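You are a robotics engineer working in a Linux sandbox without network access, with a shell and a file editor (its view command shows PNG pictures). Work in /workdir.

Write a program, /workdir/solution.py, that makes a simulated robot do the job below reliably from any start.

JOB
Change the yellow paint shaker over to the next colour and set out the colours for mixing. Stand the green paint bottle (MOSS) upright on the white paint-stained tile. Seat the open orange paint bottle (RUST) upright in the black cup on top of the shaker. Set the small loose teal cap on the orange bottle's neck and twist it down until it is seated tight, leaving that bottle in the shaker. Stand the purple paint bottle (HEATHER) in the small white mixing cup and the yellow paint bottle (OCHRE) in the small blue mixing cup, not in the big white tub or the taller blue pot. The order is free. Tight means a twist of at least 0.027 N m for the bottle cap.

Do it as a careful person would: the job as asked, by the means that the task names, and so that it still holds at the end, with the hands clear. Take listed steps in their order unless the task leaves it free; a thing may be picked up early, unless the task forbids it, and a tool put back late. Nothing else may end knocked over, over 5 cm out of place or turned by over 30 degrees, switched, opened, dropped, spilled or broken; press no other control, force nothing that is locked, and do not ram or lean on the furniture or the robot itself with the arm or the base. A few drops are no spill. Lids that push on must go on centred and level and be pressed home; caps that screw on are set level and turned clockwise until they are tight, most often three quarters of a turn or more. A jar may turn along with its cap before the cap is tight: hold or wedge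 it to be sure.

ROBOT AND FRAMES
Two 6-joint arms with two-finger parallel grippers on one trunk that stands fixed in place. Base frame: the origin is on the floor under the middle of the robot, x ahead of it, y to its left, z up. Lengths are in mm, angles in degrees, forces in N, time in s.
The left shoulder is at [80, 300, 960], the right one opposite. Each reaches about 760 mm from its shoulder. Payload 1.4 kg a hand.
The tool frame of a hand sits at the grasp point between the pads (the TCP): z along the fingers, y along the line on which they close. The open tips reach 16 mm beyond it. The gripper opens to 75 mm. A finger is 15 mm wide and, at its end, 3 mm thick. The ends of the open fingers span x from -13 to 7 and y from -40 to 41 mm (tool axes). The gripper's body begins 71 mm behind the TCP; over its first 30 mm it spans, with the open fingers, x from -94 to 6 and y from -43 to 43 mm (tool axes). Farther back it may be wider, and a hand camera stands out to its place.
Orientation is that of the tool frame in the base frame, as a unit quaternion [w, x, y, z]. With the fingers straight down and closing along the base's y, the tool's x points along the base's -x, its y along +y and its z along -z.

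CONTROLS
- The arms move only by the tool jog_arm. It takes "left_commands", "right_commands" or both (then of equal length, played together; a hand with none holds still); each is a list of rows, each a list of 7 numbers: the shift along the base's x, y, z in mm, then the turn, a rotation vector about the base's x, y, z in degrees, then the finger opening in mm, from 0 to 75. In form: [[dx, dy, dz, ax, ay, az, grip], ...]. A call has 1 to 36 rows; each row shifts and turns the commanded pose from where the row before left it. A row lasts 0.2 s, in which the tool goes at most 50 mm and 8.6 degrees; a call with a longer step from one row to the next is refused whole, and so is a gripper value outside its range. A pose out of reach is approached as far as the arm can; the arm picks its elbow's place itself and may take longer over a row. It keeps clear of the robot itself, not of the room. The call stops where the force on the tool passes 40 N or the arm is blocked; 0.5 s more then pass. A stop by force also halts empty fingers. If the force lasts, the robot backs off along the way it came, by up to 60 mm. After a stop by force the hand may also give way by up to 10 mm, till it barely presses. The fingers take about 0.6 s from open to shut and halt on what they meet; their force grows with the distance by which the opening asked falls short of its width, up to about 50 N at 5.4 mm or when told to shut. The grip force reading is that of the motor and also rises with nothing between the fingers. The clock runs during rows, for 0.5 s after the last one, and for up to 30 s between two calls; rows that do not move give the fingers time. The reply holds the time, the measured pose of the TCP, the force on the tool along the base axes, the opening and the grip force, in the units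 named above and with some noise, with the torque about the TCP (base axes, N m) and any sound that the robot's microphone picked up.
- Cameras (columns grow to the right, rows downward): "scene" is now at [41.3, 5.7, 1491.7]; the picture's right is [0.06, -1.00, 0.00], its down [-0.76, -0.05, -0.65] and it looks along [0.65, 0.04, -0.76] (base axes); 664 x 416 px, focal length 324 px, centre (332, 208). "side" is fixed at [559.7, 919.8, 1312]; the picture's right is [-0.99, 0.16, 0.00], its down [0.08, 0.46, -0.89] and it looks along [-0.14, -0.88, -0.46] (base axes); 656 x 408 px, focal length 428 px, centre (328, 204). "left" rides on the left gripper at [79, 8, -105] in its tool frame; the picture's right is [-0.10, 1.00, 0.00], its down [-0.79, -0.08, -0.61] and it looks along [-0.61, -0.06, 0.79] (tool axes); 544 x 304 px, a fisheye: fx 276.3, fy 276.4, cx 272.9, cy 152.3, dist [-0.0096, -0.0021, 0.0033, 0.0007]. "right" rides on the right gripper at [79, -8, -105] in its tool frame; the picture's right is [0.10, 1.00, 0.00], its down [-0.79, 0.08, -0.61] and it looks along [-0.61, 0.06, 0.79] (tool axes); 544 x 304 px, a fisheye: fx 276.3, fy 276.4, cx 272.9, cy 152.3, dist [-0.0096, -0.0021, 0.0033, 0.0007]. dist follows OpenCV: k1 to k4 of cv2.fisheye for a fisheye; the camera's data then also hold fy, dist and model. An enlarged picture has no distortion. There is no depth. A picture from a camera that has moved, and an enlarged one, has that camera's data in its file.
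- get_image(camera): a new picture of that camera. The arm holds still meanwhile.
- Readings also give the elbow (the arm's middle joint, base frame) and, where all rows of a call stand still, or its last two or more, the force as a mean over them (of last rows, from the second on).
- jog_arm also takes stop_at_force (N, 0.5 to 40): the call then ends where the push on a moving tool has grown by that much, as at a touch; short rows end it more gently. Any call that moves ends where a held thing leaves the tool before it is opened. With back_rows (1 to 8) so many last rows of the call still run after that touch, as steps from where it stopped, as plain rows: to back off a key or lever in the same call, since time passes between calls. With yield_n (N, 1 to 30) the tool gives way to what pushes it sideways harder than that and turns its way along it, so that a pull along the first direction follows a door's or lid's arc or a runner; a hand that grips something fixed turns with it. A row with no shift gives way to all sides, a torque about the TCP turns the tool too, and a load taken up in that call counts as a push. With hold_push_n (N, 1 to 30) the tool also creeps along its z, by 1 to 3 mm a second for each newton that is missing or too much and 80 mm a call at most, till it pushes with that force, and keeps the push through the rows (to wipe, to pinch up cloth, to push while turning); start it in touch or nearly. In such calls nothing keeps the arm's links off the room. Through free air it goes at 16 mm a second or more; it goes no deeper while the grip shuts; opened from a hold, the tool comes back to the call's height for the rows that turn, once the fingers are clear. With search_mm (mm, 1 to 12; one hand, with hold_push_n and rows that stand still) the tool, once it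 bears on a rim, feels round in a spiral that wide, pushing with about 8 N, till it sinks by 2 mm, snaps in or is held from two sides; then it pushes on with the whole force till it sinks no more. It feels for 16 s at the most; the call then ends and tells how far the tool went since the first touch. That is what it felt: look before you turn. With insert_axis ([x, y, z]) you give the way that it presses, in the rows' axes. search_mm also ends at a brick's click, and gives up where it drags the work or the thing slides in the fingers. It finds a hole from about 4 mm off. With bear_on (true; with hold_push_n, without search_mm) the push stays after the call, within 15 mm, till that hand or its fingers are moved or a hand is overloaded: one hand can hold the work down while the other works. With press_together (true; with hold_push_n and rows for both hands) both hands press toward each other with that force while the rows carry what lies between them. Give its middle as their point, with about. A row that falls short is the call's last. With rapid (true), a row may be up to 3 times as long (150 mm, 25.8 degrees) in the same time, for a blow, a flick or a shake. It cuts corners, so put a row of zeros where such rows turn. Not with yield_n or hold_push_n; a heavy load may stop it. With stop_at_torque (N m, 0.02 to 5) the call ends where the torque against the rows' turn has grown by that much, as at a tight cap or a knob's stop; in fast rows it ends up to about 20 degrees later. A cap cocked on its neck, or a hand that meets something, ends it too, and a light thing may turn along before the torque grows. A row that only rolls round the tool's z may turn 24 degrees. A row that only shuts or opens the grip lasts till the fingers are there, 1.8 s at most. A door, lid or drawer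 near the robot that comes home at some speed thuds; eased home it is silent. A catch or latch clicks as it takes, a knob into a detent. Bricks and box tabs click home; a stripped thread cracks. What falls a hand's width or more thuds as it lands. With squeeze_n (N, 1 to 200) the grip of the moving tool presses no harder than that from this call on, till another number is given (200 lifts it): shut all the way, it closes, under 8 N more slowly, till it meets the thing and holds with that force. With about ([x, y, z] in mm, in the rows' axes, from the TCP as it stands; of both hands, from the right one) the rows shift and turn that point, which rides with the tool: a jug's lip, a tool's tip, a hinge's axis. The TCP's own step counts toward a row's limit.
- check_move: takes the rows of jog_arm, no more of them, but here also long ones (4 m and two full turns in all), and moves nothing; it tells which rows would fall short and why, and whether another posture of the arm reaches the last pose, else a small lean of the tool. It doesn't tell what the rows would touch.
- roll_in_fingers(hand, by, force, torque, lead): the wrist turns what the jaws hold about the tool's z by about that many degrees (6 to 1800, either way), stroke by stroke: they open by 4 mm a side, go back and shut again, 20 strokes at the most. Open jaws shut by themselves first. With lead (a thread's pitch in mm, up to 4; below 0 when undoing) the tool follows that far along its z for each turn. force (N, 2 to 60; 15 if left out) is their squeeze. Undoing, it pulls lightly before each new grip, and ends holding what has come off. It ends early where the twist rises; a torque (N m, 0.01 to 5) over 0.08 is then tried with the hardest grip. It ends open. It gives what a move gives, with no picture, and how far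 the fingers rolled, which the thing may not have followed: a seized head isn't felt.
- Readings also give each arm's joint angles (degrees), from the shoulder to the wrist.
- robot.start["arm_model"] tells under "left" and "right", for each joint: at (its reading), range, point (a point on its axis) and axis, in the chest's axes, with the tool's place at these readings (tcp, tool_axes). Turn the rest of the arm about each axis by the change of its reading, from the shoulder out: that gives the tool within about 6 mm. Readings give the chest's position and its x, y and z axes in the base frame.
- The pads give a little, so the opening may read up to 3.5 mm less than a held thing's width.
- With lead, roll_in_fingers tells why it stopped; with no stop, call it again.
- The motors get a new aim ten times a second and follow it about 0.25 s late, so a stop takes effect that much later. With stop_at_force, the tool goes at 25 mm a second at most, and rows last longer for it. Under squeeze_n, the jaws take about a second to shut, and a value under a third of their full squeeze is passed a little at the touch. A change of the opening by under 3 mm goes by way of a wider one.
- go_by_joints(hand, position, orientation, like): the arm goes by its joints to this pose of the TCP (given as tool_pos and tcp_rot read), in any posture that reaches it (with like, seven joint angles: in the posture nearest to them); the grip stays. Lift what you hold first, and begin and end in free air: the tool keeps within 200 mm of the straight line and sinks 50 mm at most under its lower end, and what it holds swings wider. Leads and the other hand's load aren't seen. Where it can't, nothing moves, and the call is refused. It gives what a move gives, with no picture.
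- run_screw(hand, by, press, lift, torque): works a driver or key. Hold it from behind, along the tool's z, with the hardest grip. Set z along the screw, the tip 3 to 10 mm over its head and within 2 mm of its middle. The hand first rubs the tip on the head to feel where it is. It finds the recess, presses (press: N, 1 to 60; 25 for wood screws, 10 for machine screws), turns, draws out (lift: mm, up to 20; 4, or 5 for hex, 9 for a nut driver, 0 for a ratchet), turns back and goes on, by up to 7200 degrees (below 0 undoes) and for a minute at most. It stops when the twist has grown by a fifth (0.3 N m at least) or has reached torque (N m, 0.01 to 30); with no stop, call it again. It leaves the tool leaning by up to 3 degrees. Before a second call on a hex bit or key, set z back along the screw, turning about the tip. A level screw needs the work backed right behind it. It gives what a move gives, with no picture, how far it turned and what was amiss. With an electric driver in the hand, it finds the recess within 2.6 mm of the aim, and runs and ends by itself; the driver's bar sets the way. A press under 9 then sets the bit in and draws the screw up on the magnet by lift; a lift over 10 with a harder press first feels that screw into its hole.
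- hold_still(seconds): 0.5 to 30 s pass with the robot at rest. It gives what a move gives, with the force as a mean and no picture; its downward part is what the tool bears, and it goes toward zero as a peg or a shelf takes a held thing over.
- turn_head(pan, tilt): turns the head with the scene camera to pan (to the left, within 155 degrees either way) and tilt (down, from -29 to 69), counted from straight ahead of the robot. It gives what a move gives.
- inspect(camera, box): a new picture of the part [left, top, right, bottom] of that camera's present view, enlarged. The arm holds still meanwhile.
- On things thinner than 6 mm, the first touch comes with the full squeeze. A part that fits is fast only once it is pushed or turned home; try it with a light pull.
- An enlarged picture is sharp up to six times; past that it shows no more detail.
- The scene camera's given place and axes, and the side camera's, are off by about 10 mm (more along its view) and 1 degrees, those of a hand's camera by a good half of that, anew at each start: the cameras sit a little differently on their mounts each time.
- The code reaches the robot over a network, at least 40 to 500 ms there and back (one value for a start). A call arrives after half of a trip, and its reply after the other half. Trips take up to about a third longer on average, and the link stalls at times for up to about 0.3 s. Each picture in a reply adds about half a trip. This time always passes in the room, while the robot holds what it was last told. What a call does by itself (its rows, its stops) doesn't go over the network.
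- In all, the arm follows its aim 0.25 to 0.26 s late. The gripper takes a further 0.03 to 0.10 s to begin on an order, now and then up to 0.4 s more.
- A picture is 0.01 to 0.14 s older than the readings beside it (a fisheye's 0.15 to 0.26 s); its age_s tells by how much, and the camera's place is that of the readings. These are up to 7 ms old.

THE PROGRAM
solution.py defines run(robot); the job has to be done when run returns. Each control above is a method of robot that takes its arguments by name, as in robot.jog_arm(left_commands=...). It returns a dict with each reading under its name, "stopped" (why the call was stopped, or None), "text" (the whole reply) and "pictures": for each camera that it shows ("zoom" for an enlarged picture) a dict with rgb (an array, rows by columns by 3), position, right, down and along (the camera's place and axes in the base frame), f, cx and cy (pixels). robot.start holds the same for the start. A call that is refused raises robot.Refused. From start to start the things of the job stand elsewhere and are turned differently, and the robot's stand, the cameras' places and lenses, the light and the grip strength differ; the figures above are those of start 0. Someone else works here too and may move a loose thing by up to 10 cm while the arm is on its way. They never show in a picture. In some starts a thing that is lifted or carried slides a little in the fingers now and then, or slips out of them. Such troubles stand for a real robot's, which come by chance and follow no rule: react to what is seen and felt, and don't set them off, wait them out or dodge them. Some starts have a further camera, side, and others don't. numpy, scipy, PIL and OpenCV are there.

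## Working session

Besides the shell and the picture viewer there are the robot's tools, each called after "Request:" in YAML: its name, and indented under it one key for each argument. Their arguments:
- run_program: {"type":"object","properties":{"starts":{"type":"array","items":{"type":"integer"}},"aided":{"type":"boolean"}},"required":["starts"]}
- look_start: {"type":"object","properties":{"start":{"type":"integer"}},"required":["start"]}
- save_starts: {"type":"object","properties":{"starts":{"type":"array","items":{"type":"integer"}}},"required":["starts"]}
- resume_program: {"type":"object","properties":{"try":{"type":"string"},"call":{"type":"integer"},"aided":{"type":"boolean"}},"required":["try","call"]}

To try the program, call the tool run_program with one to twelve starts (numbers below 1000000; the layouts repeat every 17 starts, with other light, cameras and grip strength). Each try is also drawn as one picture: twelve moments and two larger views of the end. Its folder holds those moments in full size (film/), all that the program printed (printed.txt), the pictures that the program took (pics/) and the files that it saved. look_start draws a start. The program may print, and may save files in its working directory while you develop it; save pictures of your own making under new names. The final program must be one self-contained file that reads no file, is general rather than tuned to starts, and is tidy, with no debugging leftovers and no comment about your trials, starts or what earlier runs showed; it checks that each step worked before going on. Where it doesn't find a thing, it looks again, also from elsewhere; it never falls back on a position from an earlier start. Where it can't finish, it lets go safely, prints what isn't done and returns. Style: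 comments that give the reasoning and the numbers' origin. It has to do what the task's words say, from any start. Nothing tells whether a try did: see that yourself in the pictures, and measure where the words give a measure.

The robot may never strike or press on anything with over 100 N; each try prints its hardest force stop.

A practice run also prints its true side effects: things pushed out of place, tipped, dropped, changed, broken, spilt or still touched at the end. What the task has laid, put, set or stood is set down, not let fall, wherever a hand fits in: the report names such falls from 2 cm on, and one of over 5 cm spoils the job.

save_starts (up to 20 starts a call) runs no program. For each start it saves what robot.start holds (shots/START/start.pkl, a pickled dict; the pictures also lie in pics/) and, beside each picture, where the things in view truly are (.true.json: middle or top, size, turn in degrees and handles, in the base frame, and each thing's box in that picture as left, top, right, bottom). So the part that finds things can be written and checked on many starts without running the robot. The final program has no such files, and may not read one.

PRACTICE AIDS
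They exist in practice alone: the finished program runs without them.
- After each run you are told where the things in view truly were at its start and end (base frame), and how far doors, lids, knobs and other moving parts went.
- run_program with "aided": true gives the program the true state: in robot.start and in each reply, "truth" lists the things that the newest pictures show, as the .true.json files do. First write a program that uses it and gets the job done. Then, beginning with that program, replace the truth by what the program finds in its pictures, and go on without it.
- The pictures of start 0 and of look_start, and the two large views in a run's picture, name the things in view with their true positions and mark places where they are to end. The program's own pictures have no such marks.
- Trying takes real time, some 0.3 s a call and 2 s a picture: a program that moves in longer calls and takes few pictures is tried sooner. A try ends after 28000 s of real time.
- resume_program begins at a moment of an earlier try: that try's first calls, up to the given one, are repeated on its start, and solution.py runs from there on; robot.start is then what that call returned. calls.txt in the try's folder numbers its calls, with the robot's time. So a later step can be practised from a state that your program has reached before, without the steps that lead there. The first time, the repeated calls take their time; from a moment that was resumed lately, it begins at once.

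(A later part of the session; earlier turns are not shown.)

```bash
cd /workdir && sed -n 290,313p src/c_shapes.py; sed -n 1,12p src/d_arm.py; cat src/e_rig.py
```

```text
        slides = grid(np.arange(-16, 17, 2), [0], np.arange(-16, 17, 2)) @ hand[:3, :3].T
        guesses = []
        for swing in range(-60, 61, 10):
            pose = turned_about(was, transform(hand, [0, 0, 8]), swing * hand[:3, 1])
            scores = likeness(shape, pose, view, slides, screens)
            guesses.append((scores.max() - 0.002 * abs(swing), shifted(pose, slides[scores.argmax()])))
        fits += [fit_shape(shape, guess, view, [3, 0.5, 3, 1, 4, 1], screens, frame=hand)
                 for _, guess in [(0, was), *sorted(guesses, key=first)[-4:]]]
    # Leaning toward a camera and away from it look alike, so a change has to be clearly better.
    return max(fits, key=lambda fit: fit[0] - 0.005 * tilt_of(fit[1], was[:3, 2])
               - 0.03 * min(4, np.linalg.norm((fit[1] - was)[:3, 3])))


def search(shape, colour, view, places, rotation, screens=()):
    """The likeliest of many places for a shape of mainly this colour: each a likeness and a pose."""
    spine = np.linspace(0, shape.height, 6)[:, None] * rotation[:, 2]
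    pixels = view.project(places[:, None] + spine)
    places = places[(view.contains(pixels) & (view.colours_at(pixels) == COLOUR_NAMES.index(colour))).any(1)]
    # Within a hand's width a shape looks much the same, so its outline is worked out once.
    plots = (places - places.min(0, initial=np.inf)) // max(80, 3 * shape.radius) @ [1, 100, 0]
    for plot in np.unique(plots):
        near = places[plots == plot]
        scores = likeness(shape, make_pose(near.mean(0), rotation), view, near - near.mean(0), screens)
        yield scores.max(), make_pose(near[scores.argmax()], rotation)

# ---------------------------------------------------------------- arms

class Arm:
    """One arm: its kinematics as read and as they truly are, and its motion."""

    JOINTS = [0, 1, 3, 4, 5, 6]  # the readings' third joint is a dummy
    # Measured by laying hand pictures over the grain map: the gears' play to
    # either side, and the wrist's sag when the hand sticks out level.
    PLAY = np.array([0.15, 0.04, 0.01, 0.02, 0.05, 0.03])
    WRIST_SAG = 0.6
    # Measured by moving single joints: how far each comes to rest behind its aim.

# ---------------------------------------------------------------- the robot as a whole

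class Rig:
    """Both arms and the cameras, calibrated against the bench."""

    FINGERTIP = np.array([5.5, 39.5, 16.0])  # the open tip's corner nearest the hand camera
    # 74 degrees of a hand camera: both tips with the bench beyond them, or with the bench below the camera.
    WIDE_BOX, NEAR_BOX = [102, 52, 442, 252], [102, 0, 442, 200]
    WOOD_RGB = np.array([180.0, 140.0, 100.0])  # the bench in neutral light

    def __init__(self, robot):
        self.robot = robot
        self.arms = [Arm(self, "left"), Arm(self, "right")]
        self.left, self.right = self.arms
        self.head_error = np.zeros(6)
        self.gains = {}
        self.map = self.bench_area = self.whole_scene = None

    def call(self, control, **arguments):
        try:
            reply = getattr(self.robot, control)(**arguments)
        except self.robot.Refused as refusal:
            raise Setback(f"the robot refused {control}: {refusal}") from None
        for arm in self.arms:
            if arm.side + "_tool_pos" in reply:
                arm.note(reply)
        return reply

    def enlarge(self, camera, box):
        reply = self.robot.inspect(camera=camera, box=[float(edge) for edge in box])
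        view = View(reply["pictures"]["zoom"], camera)
        view.gain = self.gains.get(camera, view.gain)
        view.screens = [part for arm in self.arms for part in arm.parts()]
        return view

    def head_view(self, box):
        view = self.enlarge("scene", box)
        view.pose = view.told @ nudge(self.head_error)
        return view

    def turn_head(self, pan, tilt):
        self.call("turn_head", pan=pan, tilt=tilt)
        self.call("hold_still", seconds=0.5)
        rows, columns = self.robot.start["pictures"]["scene"]["rgb"].shape[:2]
        self.whole_scene = self.head_view([0, 0, columns, rows])

    def survey(self, span=(-560, 640)):
        """The part of the bench that the arms reach, stitched from fourfold enlargements."""
        whole = self.whole_scene
        size = np.array(whole.rgb.shape[1::-1])
        corners = whole.project([[x, y, BENCH] for x in (270, 950) for y in span])
        low, high = np.clip(corners.min(0), 0, size).round(), np.clip(corners.max(0), 0, size).round()
        tile = size // 4
        counts = np.ceil((high - low) / (tile - 2)).astype(int)
        return stitch([self.head_view([u, v, u + tile[0], v + tile[1]])
                       for v in np.linspace(low[1], high[1] - tile[1], counts[1]).round()
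                       for u in np.linspace(low[0], high[0] - tile[0], counts[0]).round()])

    def head_close_up(self, point, radius):
        whole = self.whole_scene
        size = np.array(whole.rgb.shape[1::-1])
        # More than sixfold shows no more detail.
        half = size / 2 * max(1 / 6, 2 * radius * whole.f / np.linalg.norm(point - whole.eye) / size[1])
        middle = np.clip(whole.project(point), half, size - half)
        return self.head_view([*(middle - half), *(middle + half)])

    def hand_picture(self, arm, box):
        view = self.enlarge(arm.side, box)
        arm.pass_through(arm.read_angles(view.told @ np.linalg.inv(arm.mount)))
        view.pose = arm.camera_pose(arm.error)
        return view

    def hand_view(self, arm):
        """A wide picture from a hand; where it shows enough grain it also trims the arm's pose."""
        view = self.hand_picture(arm, self.NEAR_BOX)
        tool, camera = arm.pose[:3, 3], view.pose
        if self.map.register(view, tool, (1.5, 0.08), (8, 3)):
            trace("reg", arm.side, transform(view.pose, seen_from(camera, tool)) - tool)
            arm.learn(transform(view.pose, seen_from(camera, tool)), tool, 0.3 ** 2 * np.eye(3))
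            view.pose = arm.camera_pose(arm.error)
        else:
            trace("reg failed", arm.side)
        return view

    def hand_close_up(self, arm, point, radius):
        lens = self.robot.start["pictures"][arm.side]
        local = seen_from(arm.camera_pose(arm.error), point)
        # A fisheye's radius grows with the angle; its small distortion doesn't matter for aiming.
        off_axis = np.arctan2(np.hypot(*local[:2]), local[2])
        middle = [lens["cx"], lens["cy"]] + lens["f"] * off_axis * unit(local[:2])
        half = min(140, lens["f"] * radius / np.linalg.norm(local))
        middle = np.clip(middle, half, np.array(lens["rgb"].shape[1::-1]) - half)
        view = self.hand_picture(arm, [*(middle - half), *(middle + half)])
        # Things of known size and place come out 1.2 % too large in these pictures.
        view.pose = shifted(view.pose, 0.012 * (point - view.eye))
        return view

    # -- calibration

    def rest_angles(self, arm):
        """Swung out to the side, beside the bench and out of the head's view."""
        return arm.read_angles(make_pose([120, 560 * arm.outward, BENCH + 215], hand_axes(70 * arm.outward, 10)))

    def at_rest(self, arm):
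        return np.abs(arm.angles - self.rest_angles(arm)).max() < 4

    def swing_aside(self, arm):
        """From wherever it is, lift a hand over all the paint things and take it to its rest."""
        pose = arm.read_pose(arm.angles)
        rise = max(0, BENCH + 200 - pose[2, 3])
        # The wrist can point straight down only low or near, so the hand draws back as it rises.
        back = unit((arm.shoulder - pose[:3, 3]) * [1, 1, 0])
        high = arm.read_angles(shifted(pose, rise * (UP + 0.6 * back)))
        arm.follow([np.clip(high, *arm.limits.T), self.rest_angles(arm)])

    def lookouts(self, arm):
        """Lead a hand over its half of the bench, halting for pictures, and back to its rest."""
        # Distance, swing inward, height, then the hand's own yaw and pitch: varied, so
        # that each joint's error shows by itself, and 50 mm above the loaded shaker.
        for far, swing, high, yaw, pitch in ((370, -10, 190, 0, 5), (420, -5, 200, 50, 30),
                                             (560, 5, 215, 0, 50), (440, 15, 195, -50, 30),
                                             (400, 25, 250, 0, 25), (430, 30, 190, 55, 25),
                                             (550, 42, 200, -10, 42), (450, 38, 190, -40, 25)):
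            heading = -swing * arm.outward
            place = arm.shoulder * [1, 1, 0] + turn([0, 0, heading]) @ [far, 0, BENCH + high]
            arm.follow([arm.read_angles(make_pose(place, hand_axes(heading - yaw * arm.outward, pitch)))], 40)
            yield
        arm.follow([self.rest_angles(arm)], 40)

    def further_views(self):
        """Views from elsewhere: of the bench's far left end, and from the hands of what the head cannot see."""
        self.turn_head(40, 45)
        view = self.survey((500, 1000))
        self.turn_head(0, 50)
        yield view
        for arm in self.arms:
            yield from [self.hand_view(arm) for _ in self.lookouts(arm)]

    def calibrate(self):
        """Find the true poses of the head camera and the arms. Returns a survey of the bench."""
        self.turn_head(0, 50)
        survey = self.survey()
        self.map = GrainMap(survey)
        shots, tips = [], {}
        for arm in self.arms:
            views = []
            for _ in self.lookouts(arm):
                view = self.hand_picture(arm, self.WIDE_BOX)
                views.append(view)
                # Until the head's tilt is known the map is a little warped, so no pose fits it closely.
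                matches = self.map.register(view, view.eye, (20, 5), (50, 8, 3), 10)
                if matches:
                    shots.append((arm, arm.angles + arm.slack, view.pose, matches))
            tips[arm] = self.fingertips(arm, views)
            trace("calibration shots", arm.side, sum(shot[0] is arm for shot in shots))
            if sum(shot[0] is arm for shot in shots) < 4:
                raise Setback(f"the {arm.side} hand's camera does not recognise the bench")
            self.gains[arm.side] = self.white_balance(views)
        self.gains["scene"] = self.white_balance([survey])
        self.fit_errors(shots, tips)
        for view in (survey, self.whole_scene):
            view.pose, view.gain = view.told @ nudge(self.head_error), self.gains["scene"]
        # Only the bench's own grain lines up from two viewpoints; that of the floor does not.
        rays = seen_from(self.map.camera, np.vstack([places for *_, (_, places, _) in shots]))
        self.bench_area = Delaunay(meet_level(survey.pose, rays, BENCH)[:, :2])
        self.map = GrainMap(survey)
        return survey

    def white_balance(self, views):
        """Gains that give the bench's wood the same colour in every camera and light."""
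        points, samples = self.map.points[::8, ::8][self.map.wood[::8, ::8]], []
        for view in views:
            pixels = view.project(points)
            u, v = pixels[view.contains(pixels)].astype(int).T
            samples.append(view.rgb[v, u])
        samples = np.vstack(samples).astype(float)
        samples = samples[samples[:, 0] > 0.6 * np.percentile(samples[:, 0], 80)]  # not the fingers
        return self.WOOD_RGB / np.median(samples, axis=0)

    def fingertips(self, arm, views):
        """Rays to both open fingertips: the points of what is dark in all pictures."""
        brightest = np.sort([view.rgb[..., 0] for view in views], axis=0)[-2]
        brightest = cv2.resize(brightest, None, fx=4, fy=4, interpolation=cv2.INTER_CUBIC)
        view, rays = views[0], []
        for side in (-1, 1):
            tip = transform(np.linalg.inv(arm.mount), self.FINGERTIP * [1, side, 1])
            corner = (4 * (view.centre + view.f * tip[:2] / tip[2] - 70)).astype(int)
            window = brightest[corner[1]:corner[1] + 600, corner[0]:corner[0] + 560]
            _, dark = cv2.threshold(window, 0, 1, cv2.THRESH_BINARY_INV | cv2.THRESH_OTSU)
            _, labels, stats, _ = cv2.connectedComponentsWithStats(dark)
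            finger = np.argwhere(labels == 1 + stats[1:, cv2.CC_STAT_AREA].argmax())[:, ::-1]
            finger = (finger + corner + 0.5) / 4 - 0.5
            along = finger @ unit(arm.mount[2, :2])
            rays.append(view.rays(finger[along > along.max() - 1].mean(0))[:2])
        return np.array(rays)

    def fit_errors(self, shots, tips):
        """One least-squares fit of the head's and both arms' errors to all that was seen."""
        head, terms = self.map.camera, []
        for arm, q, camera, (rays, places, weights) in shots:
            # The arm model is good to 0.3 mm and 0.05 degrees. That error is common to all
            # of a picture's matches, so it is whitened out rather than counted for each.
            misfit = grain_misfit(camera, rays, places, weights).ravel()
            common = np.array([grain_misfit(camera @ nudge(step), rays, places, weights).ravel() - misfit
                               for step in np.diag([0.3] * 3 + [0.05] * 3)]).T
            basis, sizes, _ = np.linalg.svd(common, full_matrices=False)
            terms.append((arm, q, rays, transform(np.linalg.inv(head), places), places[:, 2], weights,
                          basis, 1 - 1 / np.sqrt(1 + sizes ** 2)))

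        def split(x):
            return dict(zip(self.arms, x[6:].reshape(2, -1)))

        def residuals(x):
            errors, parts = split(x), []
            mounts = {arm: arm.camera_mount(errors[arm]) for arm in self.arms}
            for arm, q, rays, head_rays, heights, weights, basis, shrink in terms:
                places = meet_level(head @ nudge(x), head_rays, heights)
                r = grain_misfit(arm.modelled_pose(q, errors[arm]) @ mounts[arm], rays, places, weights).ravel()
                parts.append(r - basis @ (shrink * (r @ basis)))
            for arm in self.arms:
                local = transform(np.linalg.inv(mounts[arm]), self.FINGERTIP * [[1, -1, 1], [1, 1, 1]])
                parts.append((local[:, :2] / local[:, 2:] - tips[arm]).ravel() / 0.0015)
            return np.concatenate(parts)

        x, doubt = solve(residuals, np.r_[10, 10, 20, 1, 1, 1, Arm.ERROR_SPREAD, Arm.ERROR_SPREAD], 5, 6.0)
        self.head_error = x[:6]
        for arm, own in split(np.arange(len(x))).items():
            arm.error, arm.doubt = x[own], doubt[np.ix_(own, own)]
            trace("calibrated", arm.side, arm.error)
        trace("head", x[:6], "rms", residuals(x).std(), "tips", residuals(x)[-8:])
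```

```bash
cd /workdir && cat src/f_scene.py src/g_planner.py
```

```text
# ---------------------------------------------------------------- the things and where they are

# A way to hold a thing: the point of its axis at this height lies so deep between the
# fingertips, where the thing is so wide. A tip is 13 mm wide, so at a depth of 6.5 its
# corners reach 9 mm beyond that point: just short of a bottle's shoulder or of the bench.
# The jaws come with so much room. The less secure grips, for tight places, have a cost.
Grip = namedtuple("Grip", "height depth width room cost", defaults=[15, 0])
BODY_GRIPS = [Grip(37, 6.5, 25), Grip(37, 4.5, 25, 8, 6), Grip(18, 6.5, 25, 8, 7)]
NECK_GRIP = Grip(61, 6.5, 17.3, 10, 7)
CAP_GRIPS = [Grip(11.7, 6.5, 17.3), Grip(7.5, 3.5, 17.3, 15, 0.5), Grip(6, 3, 17.3, 8, 4)]


class Thing:
    """One of the job's things. Its pose is that of the middle of its foot; None if held or not found."""

    def __init__(self, name, colour, shape, floor=None, room=None, grips=(), fallen=()):
        self.name, self.colour, self.shape = name, colour, shape
        self.floor, self.room = floor, room  # how high, and how far off its axis, another thing stands on it
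        self.grips, self.fallen = grips, fallen  # the latter: the tilts at which it lies after a fall
        self.pose = None
        self.set_down = True  # false from a lift on, and so after a slip

    @property
    def middle(self):
        return transform(self.pose, self.shape.middle)

    @property
    def seat(self):
        return self.pose @ make_pose(self.floor * UP)

    @property
    def entry(self):
        """The seat, or in a cup so far above it that jaws round a bottle's body clear the rim."""
        return shifted(self.seat, 18 * self.shape.hollow * UP)

    def bears(self, thing):
        if self.pose is None or thing.pose is None or self.floor is None:
            return False
        foot = seen_from(self.seat, thing.pose[:3, 3])
        return np.hypot(*foot[:2]) < self.room and abs(foot[2]) < 6


class Scene:
    """What stands where on the bench, as last seen."""

    def __init__(self, rig):
        self.rig = rig
        self.shaker = Thing("shaker", "yellow", SHAKER, SHAKER_FLOOR, 7)
        self.tile = Thing("tile", "white", Tile(), Tile.height, 30)
        self.white_cup, self.blue_cup = (Thing(colour + " cup", colour, cup_shape(colour), CUP_FLOOR, 10)
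                                         for colour in ("white", "blue"))
        self.green, self.purple, self.yellow = (
            Thing(colour + " bottle", colour, bottle_shape(colour, True), grips=[*BODY_GRIPS, NECK_GRIP], fallen=[90])
            for colour in ("green", "purple", "yellow"))
        self.orange = Thing("orange bottle", "orange", bottle_shape("orange", False), CAP_SEAT + THREAD_PITCH, 6,
                            BODY_GRIPS, [90])
        self.cap = Thing("cap", "teal", CAP, grips=CAP_GRIPS, fallen=[90, 110, 180])
        # Large things come first, so that no part of one is taken for a smaller thing.
        self.things = [self.shaker, self.tile, self.white_cup, self.blue_cup,
                       self.green, self.purple, self.yellow, self.orange, self.cap]
        self.clutter = np.zeros((0, 3))

    def placed(self, *left_out):
        return [thing for thing in self.things if thing.pose is not None and thing not in left_out]

    def riders(self, holder):
        return [thing for thing in self.placed(holder) if holder.bears(thing)]

    def missing(self):
        held = [arm.load for arm in self.rig.arms]
        return [thing for thing in self.things if thing.pose is None and thing not in held]

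    def well_inside(self, places):
        """Which places are 35 mm or more within the part of the bench that is known."""
        return (self.rig.bench_area.find_simplex((places[:, None] + around(35, 35))[..., :2]) >= 0).all(1)

    def screens(self, thing):
        held = [(arm.load.shape, arm.load_pose) for arm in self.rig.arms if arm.load not in (None, thing)]
        return held + [(other.shape, other.pose) for other in self.placed(thing)]

    @staticmethod
    def blotted(view, things):
        """The view with these things painted over as bench."""
        bare = copy(view)
        bare.colours = view.colours.copy()
        for thing in things:
            points = transform(thing.pose, thing.shape.cloud)
            if seen_from(view.pose, points)[:, 2].min() > 30:
                outline = cv2.convexHull(view.project(points).round().astype(np.int32))
                cv2.fillConvexPoly(bare.colours, outline, COLOUR_NAMES.index("wood"))
        return bare

    # -- single things

    def refit(self, thing, guess, view):
        """How well the view bears out the best pose within 8 mm of a guess, and that pose."""
        shape, screens, shifts = thing.shape, self.screens(thing), around(8, 2)
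        if share_in_sight(shape, guess, view, screens) < 0.25:
            return 0.0, None
        spin = 8 * (thing is self.tile or 45 < tilt_of(guess) < 135)
        level, leaning = [3, 3, 0, 0, 0, spin], [3, 3, 1.5, 8, 8, spin]
        best = fit_shape(shape, guess, view, level, screens, reaches=(1.5, 1))
        if best[0] < shape.CONVINCING + 0.35:
            guess = shifted(guess, shifts[likeness(shape, guess, view, shifts, screens).argmax()])
            best = max(best, fit_shape(shape, guess, view, level, screens), key=first)
        if thing.grips and best[0] < 1.5:  # it may lean, if that explains the pictures clearly better
            evidence, pose = fit_shape(shape, best[1], view, leaning, screens)
            best = max(best, (evidence - 0.15, pose), key=first)
        return best

    def confirm(self, thing, view):
        """Whether the head sees the thing about where it was; None if that place is out of its sight."""
        evidence, pose = self.refit(thing, thing.pose, view)
        if pose is None:
            trace("confirm", thing.name, "out of sight")
            return None
        trace("confirm", thing.name, evidence, pose[:3, 3] - thing.pose[:3, 3], tilt_of(pose), share_in_sight(thing.shape, pose, view), "col", colour_share(thing.shape, thing.colour, pose, view, self.screens(thing)))
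        # Where a thing is expected, look-alikes are no concern. Half hidden by an arm, it is placed too poorly.
        if evidence >= Shape.CONVINCING and share_in_sight(thing.shape, pose, view) > 0.7:
            thing.pose = pose
        return bool(evidence >= Shape.CONVINCING)

    def steer_by(self, thing, arm):
        """Whether a hand sees the thing where the head has placed it. If so, that tells where the hand is."""
        view = self.rig.hand_view(arm)
        shape, screens = thing.shape, self.screens(thing)
        shifts = around(9, 1.5) @ view.pose[:3, :3].T
        scores = likeness(shape, thing.pose, view, shifts, screens) - 0.005 * np.linalg.norm(shifts, axis=1)
        evidence, pose = max((fit_shape(shape, shifted(thing.pose, shift), view, [2, 2, 2, 0, 0, 0], screens, (2, 1))
                              for shift in (0 * UP, shifts[scores.argmax()])), key=first)
        miss, sight = pose[:3, 3] - thing.pose[:3, 3], unit(thing.middle - view.eye)
        trace("steer by", thing.name, evidence, miss - miss @ sight * sight, miss @ sight, share_in_sight(shape, pose, view, screens))
        if evidence >= Shape.CONVINCING:  # one picture tells less along its line of sight
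            arm.learn(thing.middle, thing.middle + miss, 0.4 ** 2 * np.eye(3) + 1.2 ** 2 * np.outer(sight, sight))
        return evidence >= Shape.CONVINCING

    def sees(self, thing, arm, with_head=True):
        """Whether the head or a hand finds the thing where it was: someone may have moved it."""
        by_head = with_head and self.confirm(thing, self.rig.head_close_up(thing.middle, 70))
        return self.steer_by(thing, arm) or by_head or (not with_head and self.sees(thing, arm))

    def must_see(self, thing, arm, with_head=True):
        if not self.sees(thing, arm, with_head):
            raise Setback(f"the {thing.name} is not where it was")

    def guesses(self, thing, view, fallen):
        """The likeliest places of a thing in one view, standing or fallen: each a likeness and a pose."""
        alike = [other for other in self.placed() if COLOUR_NAMES.index(thing.colour) in other.shape.colours]
        shape, bare, found = thing.shape, self.blotted(view, alike), []
        places = grid(np.arange(250, 900, 4), np.arange(-700, 1000, 4), [BENCH])
        if self.tile.pose is not None:
            on_tile = np.abs(seen_from(self.tile.pose, places)).max(1) < Tile.radius
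            places[on_tile, 2] += Tile.height
        headings = range(0, 360, 15) if fallen else range(0, 90, 9) if thing is self.tile else [0]
        for heading, tilt in product(headings, thing.fallen if fallen else [0]):
            pose = resting(shape, heading, tilt)
            found += search(shape, thing.colour, bare, places + pose[:3, 3], pose[:3, :3])
        for holder in self.placed(self.tile) if thing.grips else ():
            if holder.floor is not None:
                for heading, tilt in product(range(0, 360, 30), (10, 20)) if fallen else [(0, 0)]:
                    pose = holder.seat @ resting(shape, heading, tilt)
                    places = transform(pose, around(4, 2))
                    found += search(shape, thing.colour, view, places, pose[:3, :3], self.screens(thing))
        return [guess for guess in sorted(found, key=first)[-5:] if guess[0] > 0.25]

    def seek(self, thing, view):
        """Search the view for a thing wherever it may be."""
        thing.pose, options = None, [(thing.shape.CONVINCING, None)]
        for fallen in (False, True):
            # From one side a lying bottle may just pass for a standing one.
            if max(options, key=first)[0] < thing.shape.CONVINCING + 0.3:
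                options += [self.refit(thing, guess, view) for _, guess in self.guesses(thing, view, fallen)]
        # Caps, labels and outlines are the same on all bottles: only the paint tells them apart.
        thing.pose = next(pose for _, pose in sorted(options, key=first, reverse=True) if pose is None
                          or colour_share(thing.shape, thing.colour, pose, view, self.screens(thing)) > 0.25)
        trace("seek", thing.name, np.array([o[0] for o in options[1:]]), None if thing.pose is None else (thing.pose[:3, 3], round(tilt_of(thing.pose))))

    # -- the whole bench

    def update(self, view):
        """Check all things against a view of the bench, and seek those that are not where they were."""
        for thing in self.placed():
            if self.confirm(thing, view) is False:
                thing.pose = None
        # A thing that another partly hides may convince only once that other one is known.
        while missing := self.missing():
            for thing in missing:
                self.seek(thing, view)
            if self.missing() == missing:
                break

    def map_clutter(self, survey):
        """Bound all else on the bench: it is no taller than the view is blocked above its foot."""
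        colours = self.blotted(survey, self.placed()).colours
        blocked = ~np.isin(colours, [COLOUR_NAMES.index("wood"), COLOUR_NAMES.index("mat")])
        # Stains, sticks, brushes and the fringes of known things are under 19 pixels (15 mm) wide.
        blocked = cv2.morphologyEx(blocked.astype(np.uint8), cv2.MORPH_OPEN, np.ones((19, 19), np.uint8))
        cells, size = self.rig.map.points[::8, ::8], np.array(blocked.shape[::-1])
        solid = (self.rig.bench_area.find_simplex(cells[..., :2]) >= 0) & survey.shows(cells)
        layers = []
        for height in range(0, 320, 8):
            u, v = np.clip(survey.project(cells + height * UP), 0, size - 1).astype(int).transpose(2, 0, 1)
            solid = solid & (blocked[v, u] > 0)
            layers.append(solid)
        level, i, j = np.nonzero(layers & ~binary_erosion(layers))
        self.clutter = cells[i, j] + 8 * level[:, None] * UP


# ---------------------------------------------------------------- planning

BACK_OFF = 90  # a hand looks from so far back along its fingers, where it clears every bottle
JAW_ROOM, JAW_SLIT = 15, 5  # how much wider than a thing the jaws stand to come and go, and inside a cup
HEADROOM = 22  # under a carried thing: enough for it to slide as far as its grip allows


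def backed(hand, by):
    return hand @ make_pose(-by * UP)


def grasp_for(grip, pitch):
    """A thing's pose in the tool frame, if it is upright in a hand of this pitch."""
    return np.linalg.inv(backed(make_pose(grip.height * UP, hand_axes(0, pitch)), Arm.TIP - grip.depth))


def pinch(room, ample):
    """A cost that grows from 0 to 3 as ample room runs out."""
    return 3 * np.clip(1 - np.asarray(room) / ample, 0, 1) ** 2


class Planner:
    """Chooses grips, postures and routes for one arm that keep clear of all else."""

    # The front of the beam that carries the arms, measured in the side camera's picture.
    BEAM = grid([130, 175], np.arange(-450, 451, 15), [810, 842, 875])
    SPINS = make_pose(np.zeros(3), turn(np.outer(np.arange(0, 360, 10), UP)))
    FAR = 40.0  # gaps wider than this are not worked out

    def __init__(self, scene, arm, *ignored):
        self.scene, self.arm, self.eye = scene, arm, scene.rig.whole_scene.eye
        other, = (a for a in scene.rig.arms if a is not arm)
        self.points = np.vstack([
            scene.clutter, self.BEAM, arm.shoulder + grid([20, 55], [-40, 0, 40], np.arange(-40, 120, 20)),
            *(transform(thing.pose, thing.shape.cloud) for thing in scene.placed(*ignored)),
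            *(transform(pose, solid.rim) for solid, pose in other.parts())])
        self.tree = KDTree(self.points)

    def room_for(self, shape, pose):
        """The gap between a shape and all but the bench."""
        return self.tree.query(transform(pose, shape.cloud), distance_upper_bound=self.FAR)[0].min(initial=self.FAR)

    def gaps(self, q, opening):
        """The gap round each part of the arm. Fingers may come to 1.5 mm above the bench."""
        gaps = []
        for solid, pose in self.arm.parts(q, opening):
            near = self.points[self.tree.query_ball_point(transform(pose, solid.middle), solid.size + self.FAR)]
            low = transform(pose, solid.rim)[:, 2].min() - BENCH
            if solid in Arm.FINGERS.values():
                low = self.FAR * (low > 1.5)
            gaps.append(solid.distances(seen_from(pose, near)).min(initial=min(low, self.FAR)))
        return np.array(gaps)

    def cost(self, postures, opening, limit=np.inf):
        """What it costs in tight gaps to pass through these postures; infinite if one is under 3.5 mm."""
        gaps = self.FAR
        for q in postures:
            gaps = np.minimum(gaps, self.gaps(q, opening))
            if gaps.min() < 3.5 or pinch(gaps, 20).sum() >= limit:
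                return np.inf
        return pinch(gaps, 20).sum()

    def best_stand(self, pose, grasp, opening, limit=np.inf):
        """Of the hand poses all round a thing's axis that hold it so, the cheapest: its cost and the pose."""
        arm, hands = self.arm, pose @ self.SPINS @ np.linalg.inv(grasp)
        stations = [backed(hands, back) for back in (0, 30, 60, BACK_OFF)] + [shifted(hands, z * UP) for z in (30, 65)]
        postures = arm.angles_for(np.vstack(stations)).reshape(len(stations), -1, 6)
        leeway = arm.leeway(postures).min(0)
        # A straight wrist and level jaws are the most exact.
        costs = pinch(leeway, 15) + np.abs(postures[0, :, 4:] - [90, 0]).sum(1) / 200 + 4 * hands[:, 2, 1] ** 2
        best = limit, None
        for k in np.argsort(costs):
            if leeway[k] > 2.5 and costs[k] < best[0]:
                cost = costs[k] + self.cost(postures[:, k], opening, best[0] - costs[k])
                if cost < best[0]:  # the head should see past the hand, as a second witness
                    hidden = screened(transform(pose, around(20, 10)), self.eye, arm.parts(postures[4, k], opening))
                    best = min(best, (cost + 0.7 * hidden.mean(), hands[k]), key=first)
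        return best

    def grasps(self, thing):
        """All ways to hold a thing, the handiest first: each a cost, a grip and a grasp."""
        options = []
        for grip, pitch in product(thing.grips, np.arange(-75, 151, 7.5)):
            grasp = grasp_for(grip, pitch)
            shut = transform(grasp, thing.shape.cloud) - [0, grip.width / 2, 0]
            if Arm.FINGERS[1].distances(shut).min() > -0.5:
                options.append((grip.cost + abs(pitch - 37.5) / 30, grip, grasp))
        return sorted(options, key=first)

    def free_height(self, shape, pose):
        """How far above this pose a shape can move sideways, clear of the bench and of any rim."""
        return next((z for z in range(0, 120, 4)
                     if min(height_of(shape, pose) + z, self.room_for(shape, shifted(pose, z * UP))) > HEADROOM), 120)

    def lowest_fit(self, hand, opening):
        """How far above this pose the jaws can open so wide; 15 mm at most."""
        return next((z for z in range(15)
                     if self.gaps(self.arm.angles_for(shifted(hand, z * UP)), opening)[:2].min() > 3), 15)

    def passage(self, end):
        """A test for the postures on the way to `end`: all gaps, the load's too, are 25 mm or as at the ends."""
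        arm = self.arm

        def gaps(q):
            if arm.load is None:
                return self.gaps(q, arm.gap)
            shape, pose = arm.load.shape, arm.pose_at(q) @ arm.grasp
            return np.r_[self.gaps(q, arm.gap), self.room_for(shape, pose), height_of(shape, pose)]

        if arm.leeway(end) < 0.5:
            raise Setback(f"the {arm.side} arm cannot reach that far")
        needed = np.minimum(np.minimum(gaps(arm.angles + arm.slack), gaps(end)) - 3, 25)
        return lambda q: arm.leeway(q) > 0 and (gaps(q) >= needed).all()

    def travel(self, end):
        """Swing to these joint angles, with the shoulder lifted no more than the way needs."""
        arm, is_clear = self.arm, self.passage(end)
        start, lift = arm.angles + arm.slack, -np.eye(6)[1]
        for rise, fall in sorted(product((0, 4, 8, 13, 20, 30), repeat=2), key=sum):
            path = [start, start + rise * lift, end + fall * lift, end]
            if all(map(is_clear, arm.rows_along(path, 15))):
                trace("travel", arm.side, rise, fall)
                for here, there in zip(path, path[1:]):
                    if np.abs(there - here).max() > 0.3:
                        arm.follow([there], 40 if arm.load is None else 18)
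                return
        raise Setback(f"the {arm.side} arm finds no clear way")

    def low_road(self, end):
        """A path that keeps the load low and goes round things rather than over them, so that
        it would fall little and on nothing; None if the arm has no such path."""
        arm, is_clear, start = self.arm, self.passage(end), self.arm.angles + self.arm.slack
        here, there = arm.pose_at(np.array([start, end]))[:, :3, 3]
        roads = [(np.inf, None)]
        for bulge in (0, -40, 40, -80, 80):
            count = 3 + int(max(np.linalg.norm(there - here) + abs(bulge), 2 * np.abs(end - start).max()) / 15)
            part = np.linspace(0, 1, count)[:, None]
            hands = arm.pose_at(start + part * (end - start))
            aside = bulge * np.sin(np.pi * part) * unit(np.cross(UP, there - here))
            hands[:, :3, 3] = here + part * (there - here) + aside
            level = np.array([height_of(arm.load.shape, hand @ arm.grasp) for hand in hands])
            heights = level.copy()
            for k in range(1, count - 1):
                heights[k] = next((z for z in range(HEADROOM, 200, 10)
                                   if is_clear(arm.angles_for(shifted(hands[k], (z - level[k]) * UP)))), np.inf)
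            if np.isfinite(heights).all() and (bulge == 0 or self.scene.well_inside(hands[1:-1, :3, 3]).all()):
                # It climbs one station early, and does not dip for fewer than four.
                heights[1:-1] = grey_closing(maximum_filter1d(heights, 3), 5)[1:-1]
                hands[:, 2, 3] += heights - level
                cost = np.linalg.norm(np.diff(hands[:, :3, 3], axis=0), axis=1) @ (heights[1:] + heights[:-1] + 50)
                roads.append((cost, arm.angles_for(hands)))
        return next(path for _, path in sorted(roads, key=first) if path is None
                    or (arm.leeway(path[1:]).min() > 0.4 and all(map(is_clear, arm.rows_along(path, 8)))))

    def carry(self, end):
        path = self.low_road(end)
        trace("carry", None if path is None else np.array([(self.arm.pose_at(q) @ self.arm.grasp)[:3, 3] - BENCH * UP for q in path[::2]]).round().astype(int).tolist())
        if path is None:
            self.travel(end)
        else:
            self.arm.follow(path[1:], 14)
```

```bash
cd /workdir && cat src/h_job.py
```

```text
# ---------------------------------------------------------------- moving things

class Mover:
    """Takes a thing from wherever it stands or lies and sets it down on its holder."""

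    SQUEEZE = 15  # some fifty times a bottle's weight, and gentle on the open one

    def __init__(self, scene):
        self.scene, self.rig = scene, scene.rig

    def move(self, thing, holder):
        if any(other is not thing for other in self.scene.riders(holder)):
            raise Setback(f"something else is on the {holder.name}")
        if plan := self.plan(thing, thing.pose, holder.entry):
            self.pick_up(thing, *plan)
            self.put_on(plan[0], holder)
            return
        for halt in self.halts(thing, holder):
            if plan := self.plan(thing, thing.pose, halt):
                self.pick_up(thing, *plan)
                self.carry_over(plan[0], halt)
                self.set_down(plan[0], halt)
                return
        raise Setback(f"no hand can take the {thing.name} from where it is to the {holder.name}")

    def halts(self, thing, holder):
        """Poses that bring a fallen thing nearer to its holder when one grip will not do: stood
        up where the wrist turns freely, or failing that, laid so that it can be stood up."""
        stands = (make_pose(spot) for spot in self.free_spots(thing)[:12])
        stands = list(islice((stand for stand in stands if self.plan(thing, stand, holder.entry)), 4))
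        yield from stands
        for stand, heading in product(stands, (90, 270, 135, 225, 180)):
            halt = stand @ resting(thing.shape, heading, 90)
            if self.plan(thing, halt, stand):
                yield halt

    def plan(self, thing, source, target):
        """The handiest arm, grip, grasp and hand pose at the source for a move, or None."""
        least, best = np.inf, None
        for arm in self.rig.arms:
            planner = Planner(self.scene, arm, thing, *self.scene.riders(thing))
            for cost, grip, grasp in planner.grasps(thing):
                for pose in (target, source):
                    more, hand = planner.best_stand(pose, grasp, grip.width + grip.room, least - cost)
                    if hand is None:
                        break
                    cost += more
                else:
                    least, best = cost, (arm, grip, grasp, hand)
        trace("plan", thing.name, least, best and (best[0].side, tuple(best[1]), round(180 - tilt_of(best[2])), round(np.degrees(np.arctan2(best[3][1, 2], best[3][0, 2])))))
        return best

    def free_spots(self, thing):
        """Bare places well inside the bench, first those where a wrist turns most freely."""
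        planner = Planner(self.scene, self.rig.left, thing)
        spots = grid(np.arange(300, 600, 45), np.arange(-500, 600, 45), [BENCH])
        spots = spots[self.scene.well_inside(spots) & (planner.tree.query(spots)[0] > 55)]
        here = next((arm.pose for arm in self.rig.arms if arm.load is thing), thing.pose)[:3, 3]
        return sorted(spots, key=lambda spot: 2 * spot[0] + np.linalg.norm(spot - here))

    def pick_up(self, thing, arm, grip, grasp, hand):
        Planner(self.scene, arm).travel(arm.angles_for(backed(hand, BACK_OFF)))
        arm.set_jaws(grip.width + grip.room)
        # Someone may have moved it meanwhile, so it is looked at from afar and again from close by.
        for back in (25, 0):
            self.scene.must_see(thing, arm, with_head=back > 0)
            hand = stood_like(hand @ grasp, thing.pose) @ np.linalg.inv(grasp)
            arm.glide(backed(hand, back or 1.5), 15 if back else 6)
        arm.settle(hand, (1.0, 1.2))
        arm.set_jaws(0, self.SQUEEZE)
        miss, source = seen_from(arm.pose, hand[:3, 3]), thing.pose
        trace("gripped", thing.name, miss, arm.gap)
        if abs(arm.gap + 1 - grip.width) > 3:  # the pads give by about 1 mm
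            raise Setback(f"the jaws did not close on the {thing.name} as they should")
        for taken in (*self.scene.riders(thing), thing):
            taken.pose = None
        arm.load, arm.grasp = thing, shifted(grasp, miss * [1, 0, 1])  # the jaws centre it
        if self.check_load(arm) > 4:  # then it is held by a pad's very edge
            self.let_go(arm, source)
            raise Setback(f"the {thing.name} rolled away as the jaws closed")
        thing.set_down = False

    def check_load(self, arm):
        """See whether the load has slid or swung in the fingers. Returns by how far its foot has."""
        shape = arm.load.shape
        view = self.rig.hand_close_up(arm, transform(arm.load_pose, shape.middle), shape.size + 18)
        hand, was = arm.pose, arm.load_pose
        evidence, pose = find_in_hand(shape, was, hand, view, self.scene.screens(arm.load))
        trace("in hand", arm.load.name, evidence, pose[:3, 3] - was[:3, 3], tilt_of(pose, was[:3, 2]), arm.gap)
        if arm.gap < 5 or evidence < 0.8:
            raise Setback(f"the {arm.load.name} is no longer properly in the hand")
        arm.grasp = np.linalg.inv(hand) @ pose
        return np.linalg.norm(pose[:3, 3] - was[:3, 3])

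    def carry_over(self, arm, seat):
        """Lift the load straight out of whatever is round it, and bring it over a seat."""
        planner, shape = Planner(self.scene, arm), arm.load.shape
        _, hand = planner.best_stand(seat, arm.grasp, arm.gap + JAW_ROOM)
        if hand is None:
            raise Setback(f"the {arm.load.name} cannot be set there as it is held")
        if lift := planner.free_height(shape, arm.load_pose):
            arm.glide(shifted(arm.pose, lift * UP), 8)
        planner.carry(arm.angles_for(shifted(hand, planner.free_height(shape, seat) * UP)))

    def put_on(self, arm, holder):
        for _ in range(3):
            self.carry_over(arm, holder.entry)
            if self.scene.sees(holder, arm):
                return self.set_down(arm, holder.seat, holder)
            self.look_past(arm, holder)
        raise Setback(f"the {holder.name} does not stay where it was")

    def look_past(self, arm, holder):
        """Find a holder that has been moved, drawing the loaded hand aside if it is in the way."""
        here = arm.angles + arm.slack
        for swing in (0, -20, 20):
            if swing:
                Planner(self.scene, arm).travel(here + [swing, -12, 0, 0, 0, 0])
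            else:
                arm.follow([here + [0, -12, 0, 0, 0, 0]], 25)
            holder.pose = None
            self.scene.update(self.rig.survey())
            if holder.pose is not None:
                return
        raise Setback(f"the {holder.name} is gone")

    def set_down(self, arm, seat, holder=None):
        """Lower the load in stages and let it go just short of its seat: the shaker starts if its cup
        sinks by 2.5 mm. The cap stays above the thread, on which it would bear if a little off centre.
        In a cup, the fingers go as deep as they fit, and the bottle slides the last bit between them."""
        thing, planner = arm.load, Planner(self.scene, arm)
        short, tolerance = (2.5, 0.7) if holder is self.scene.orange else (1, 1.3)

        def seated():
            return stood_like(arm.load_pose, seat) @ np.linalg.inv(arm.grasp)

        def last():
            return max(short, planner.lowest_fit(seated(), arm.gap + JAW_SLIT))

        def come_to(height, step, within):
            goal = shifted(seated(), height * UP)
            arm.glide(goal, step)
            arm.settle(goal, within)
            trace("come to", height, arm.load_pose[:3, 3] - seat[:3, 3])

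        if self.check_load(arm) > 6:
            self.carry_over(arm, seat if holder is None else holder.entry)
        come_to(planner.free_height(thing.shape, seat), 6, (2, 4))
        for _ in range(3):
            come_to(last() + 10, 6, (1.5 * tolerance, 3))
            if self.check_load(arm) < 2:
                break
        if holder is not None:
            self.scene.must_see(holder, arm, with_head=False)
        come_to(last() + 3, 3, (tolerance, 1.5))
        come_to(last(), 3, (2 * tolerance, 1.5))
        thing.set_down = True
        self.let_go(arm, seat)

    def let_go(self, arm, pose=None):
        """Open the jaws and draw back along the fingers, as far as the arm can."""
        hand, opening = arm.pose, np.clip(arm.gap + JAW_ROOM, 30, 75)
        if pose is not None and Planner(self.scene, arm).lowest_fit(shifted(hand, -2 * UP), opening):
            # Opened wide inside a cup, the fingers would wedge in it and carry it off.
            hand, opening = shifted(hand, 6 * UP), arm.gap + JAW_SLIT
        arm.set_jaws(opening)
        if arm.load is not None:
            arm.load.pose, arm.load = pose, None
        path = arm.line_to(backed(hand, BACK_OFF), hand)
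        path = path[np.minimum.accumulate(arm.leeway(path)) > 0.5]
        if len(path):
            arm.follow(path, 12)

    def make_safe(self):
        """After a setback: set down what is still held, and take the hands off the work."""
        for arm in self.rig.arms:
            with suppress(Setback):
                if arm.load is not None and arm.gap > 5:
                    self.put_aside(arm)
            with suppress(Setback):
                if not self.rig.at_rest(arm):
                    self.let_go(arm)

    def put_aside(self, arm):
        """Set the load on a bare place: upright if the hand can turn it so, else as it hangs."""
        planner, shape = Planner(self.scene, arm), arm.load.shape
        for tilt, spot in product((0, 90, tilt_of(arm.load_pose)), self.free_spots(arm.load)[:5]):
            for heading in range(0, 360, 45) if tilt else [0]:
                seat = shifted(resting(shape, heading, tilt), spot)
                if planner.best_stand(seat, arm.grasp, arm.gap + JAW_ROOM)[1] is not None:
                    self.carry_over(arm, seat)
                    goal = stood_like(arm.load_pose, seat) @ np.linalg.inv(arm.grasp)
                    arm.glide(shifted(goal, 2 * UP), 4)
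                    return self.let_go(arm, seat)


# ---------------------------------------------------------------- twisting the cap

class Capper:
    """Screws the cap down with the left hand while the right holds the bottle in the shaker.

    The shaker's cup is too shallow to keep the bottle from turning, and pressing on it starts
    the motor. The fingers are broad wedges, so two hands fit on the 7 cm bottle only with
    their tips, and from opposite sides.
    """

    # The right tips pass 2 mm over the cup's rim, with that hand's camera 13 mm over the bench.
    HOLD, HOLD_PITCH, HOLD_SQUEEZE = Grip(18, 4, 25), 75, 25
    TWIST, TWIST_PITCH, TWIST_SQUEEZE = Grip(61.3, 6.5, 17.3), 55, 25
    TWIST_OPENING = 24.0  # between strokes; any wider, a tip would touch the other hand
    SECTOR = 45  # the left hand keeps within so many degrees of opposite the right
    # Three times the 0.027 N m asked for, as the stop counts from whatever twist the closing
    # jaws have left. The thread bears 0.3 N m.
    TORQUE = 0.08
    BACK_OFF = 55

    def __init__(self, scene):
        self.scene, self.rig = scene, scene.rig
        self.tight = False

    def hand(self, grip, pitch, yaw):
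        foot = make_pose(self.scene.orange.pose[:3, 3], turn([0, 0, yaw]))
        return foot @ np.linalg.inv(grasp_for(grip, pitch))

    def plan(self):
        """The right hand's yaw, and the yaws between which the left hand strokes."""
        scene, rig = self.scene, self.rig

        def costs(arm, grip, pitch, yaws):
            planner, found = Planner(scene, arm, scene.orange, scene.cap, scene.shaker), {}
            for yaw in yaws:
                hand = self.hand(grip, pitch, yaw)
                postures = arm.angles_for(np.array([backed(hand, back) for back in (0, 25, self.BACK_OFF)]))
                leeway = arm.leeway(postures).min()
                found[yaw] = planner.cost(postures, 40) + pinch(leeway, 18) if leeway > 6 else np.inf
            return found

        holds = costs(rig.right, self.HOLD, self.HOLD_PITCH, range(50, 125, 5))
        twists = costs(rig.left, self.TWIST, self.TWIST_PITCH, range(-180, 0, 5))
        options = []
        for yaw, cost in holds.items():
            sector = range(yaw - 180 + self.SECTOR, yaw - 181 - self.SECTOR, -5)
            for free, stroke in groupby(sector, lambda angle: twists[angle] < 1.5):
                stroke = list(stroke)
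                if free and len(stroke) > 3 and np.isfinite(cost):
                    options.append((cost + 15 / len(stroke), yaw, stroke[0], stroke[-1]))
        if not options:
            raise Setback("both hands cannot get at the bottle in the shaker")
        trace("twist plan", min(options))
        return min(options)[1:]

    def close_in(self, arm, hand, opening):
        """Bring open jaws round the bottle, sinking a little on the way so as to pass over the cup's rim."""
        Planner(self.scene, arm).travel(arm.angles_for(shifted(backed(hand(), self.BACK_OFF), 6 * UP)))
        arm.set_jaws(opening)
        for back in (22, 1.5):
            self.scene.must_see(self.scene.orange, arm, with_head=False)
            arm.glide(shifted(backed(hand(), back), 0.15 * back * UP), 6)
        arm.settle(hand(), (1.0, 1.2))

    def sweep(self, start, end, step, **options):
        """Swing the left hand round the bottle's axis. Returns the yaw at which it ends."""
        arm = self.rig.left
        yaws = np.linspace(start, end, 2 + int(abs(end - start) / step))[1:]
        arm.play([arm.angles_for(self.hand(self.TWIST, self.TWIST_PITCH, yaw)) for yaw in yaws], **options)
        return np.degrees(np.arctan2(arm.pose[1, 2], arm.pose[0, 2]))

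    def strokes(self, start, end, most, **options):
        """Turn the cap by up to `most` degrees, from and back to `start` with open jaws.

        Returns how far it turned, and whether its twist stopped one stroke and then the next
        at once: the joints' friction alone stops a single stroke now and then.
        """
        left, right = self.rig.arms
        turned, stopped, fast = 0.0, False, False
        while not fast and turned < most:
            left.settle(self.hand(self.TWIST, self.TWIST_PITCH, start), (1.0, 1.2), 6)
            left.set_jaws(0, self.TWIST_SQUEEZE)
            if abs(left.gap + 1 - self.TWIST.width) > 2.5 or abs(right.gap + 1 - self.HOLD.width) > 2.5:
                raise Setback("a hand has lost its hold on the cap or the bottle")
            yaw = self.sweep(start, end, 2.5, **options)
            turned += abs(yaw - start)
            stopped, fast = left.twist_stop, stopped and left.twist_stop and abs(yaw - start) < 20
            trace("stroke", turned, stopped + int(fast), left.gap, right.gap, left.pose[:3, 3] - self.hand(self.TWIST, self.TWIST_PITCH, yaw)[:3, 3])
            left.set_jaws(self.TWIST_OPENING)
            self.sweep(yaw, start, 5)
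        return turned, fast

    def cap_gap(self):
        """How far the cap stands above its seat, seen side-on by the left hand."""
        scene, bottle = self.scene, self.scene.orange
        view = self.rig.hand_close_up(self.rig.left, transform(bottle.pose, 42 * UP), 42)
        _, body = fit_shape(bottle.shape, bottle.pose, view, [2, 2, 2, 2, 2, 0], scene.screens(bottle))
        seat = body @ make_pose(CAP_SEAT * UP)
        _, cap = fit_shape(CAP, shifted(seat, UP), view, [0.1, 0.1, 3, 0, 0, 0], [(bottle.shape, body)])
        trace("cap gap", seen_from(seat, cap[:3, 3]), agreement(CAP, cap, view), agreement(bottle.shape, body, view, scene.screens(bottle)), tilt_of(body))
        return seen_from(seat, cap[:3, 3])[2]

    def tighten(self):
        left, right = self.rig.arms
        yaw, start, end = self.plan()
        twisting = partial(self.hand, self.TWIST, self.TWIST_PITCH, start)
        self.close_in(right, partial(self.hand, self.HOLD, self.HOLD_PITCH, yaw), self.HOLD.width + 12)
        right.set_jaws(0, self.HOLD_SQUEEZE)
        self.close_in(left, twisting, self.TWIST_OPENING + 2)
        # The thread is one turn long; the rest is for a cap that spins a while before it catches.
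        turned, fast = self.strokes(start, end, 720, stop_at_torque=self.TORQUE)
        left.glide(backed(twisting(), 30), 8)
        # A cocked cap resists too, but stands nearly a pitch too high and has hardly turned.
        self.tight = fast and self.cap_gap() < THREAD_PITCH * (0.8 if turned > 270 else 0.45)
        if fast and not self.tight:
            left.glide(twisting(), 6)
            self.sweep(start, end, 5)
            self.strokes(end, start, turned + 90)
        for arm in (left, right):
            arm.set_jaws(self.HOLD.width + 12 if arm is right else arm.opening)
            arm.glide(backed(arm.pose, self.BACK_OFF), 10)
        if not self.tight:
            raise Setback("the cap " + ("jammed before its seat" if fast else "turns without getting tight"))
        print(f"The cap turned by {turned:.0f} degrees and then held against {self.TORQUE} N m.")


# ---------------------------------------------------------------- the job

Step = namedtuple("Step", "words things is_ready is_done do")


class Job:
    """Looks at the bench, does one step that is still open, and looks again, till none is left."""

    TRIES = 6  # for each step
    UPRIGHT = 6  # degrees

    def __init__(self, robot):
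        self.rig = Rig(robot)
        scene = self.scene = Scene(self.rig)
        self.mover, self.capper = Mover(scene), Capper(scene)
        seat = self.placing("seat the orange bottle in the shaker", scene.orange, scene.shaker,
                            lambda: not scene.shaker.bears(scene.green))
        self.steps = [
            self.placing("stand the green bottle on the tile", scene.green, scene.tile), seat,
            Step("set the cap on the orange bottle", (scene.cap, scene.orange), seat.is_done,
                 self.capped, partial(self.mover.move, scene.cap, scene.orange)),
            Step("twist the cap tight", (), lambda: seat.is_done() and self.capped(),
                 lambda: self.capper.tight and self.capped(), self.capper.tighten),
            self.placing("stand the purple bottle in the white cup", scene.purple, scene.white_cup),
            self.placing("stand the yellow bottle in the blue cup", scene.yellow, scene.blue_cup)]

    def placing(self, words, thing, holder, is_ready=lambda: True):
        return Step(words, (thing, holder), is_ready,
                    lambda: holder.bears(thing) and tilt_of(thing.pose) < self.UPRIGHT and thing.set_down,
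                    partial(self.mover.move, thing, holder))

    def capped(self):
        return self.scene.orange.bears(self.scene.cap)

    def park(self):
        for arm in self.rig.arms:
            if not self.rig.at_rest(arm):
                try:
                    Planner(self.scene, arm).travel(self.rig.rest_angles(arm))
                except Setback:
                    self.rig.swing_aside(arm)

    def look(self, survey):
        self.scene.update(survey)
        self.scene.map_clutter(survey)
        self.survey = survey

    def find(self, things):
        """Look from elsewhere for those of the things that the head has not found."""
        views = self.rig.further_views()
        while missing := [thing for thing in things if thing.pose is None]:
            view = next(views, None)
            if view is None:
                raise Setback(f"the {missing[0].name} is nowhere to be seen")
            for thing in missing:
                self.scene.seek(thing, view)
        views.close()
        self.scene.map_clutter(self.survey)

    def work(self):
        for arm in self.rig.arms:
            self.rig.swing_aside(arm)
        self.look(self.rig.calibrate())
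        tries = dict.fromkeys(self.steps, 0)
        while waiting := [step for step in self.steps
                          if not step.is_done() and step.is_ready() and tries[step] < self.TRIES]:
            # After two setbacks the other steps get their turn: they may clear the way.
            step = min(waiting, key=lambda step: tries[step] // 2)
            tries[step] += 1
            trace("STEP", step.words)
            try:
                self.find(step.things)
                step.do()
            except Setback as setback:
                print(f"Setback while trying to {step.words}: {setback}.")
                trace("SETBACK", setback)
                self.mover.make_safe()
            self.park()
            self.look(self.rig.survey())
            self.capper.tight &= self.scene.cap.pose is None or self.scene.orange.pose is None or self.capped()


def run(robot):
    job = Job(robot)
    try:
        job.work()
    except Setback as setback:
        print(f"Cannot go on: {setback}.")
    left_over = [step.words for step in job.steps if not step.is_done()]
    print(f"Not done: {'; '.join(left_over)}." if left_over else "The job is done.")
```

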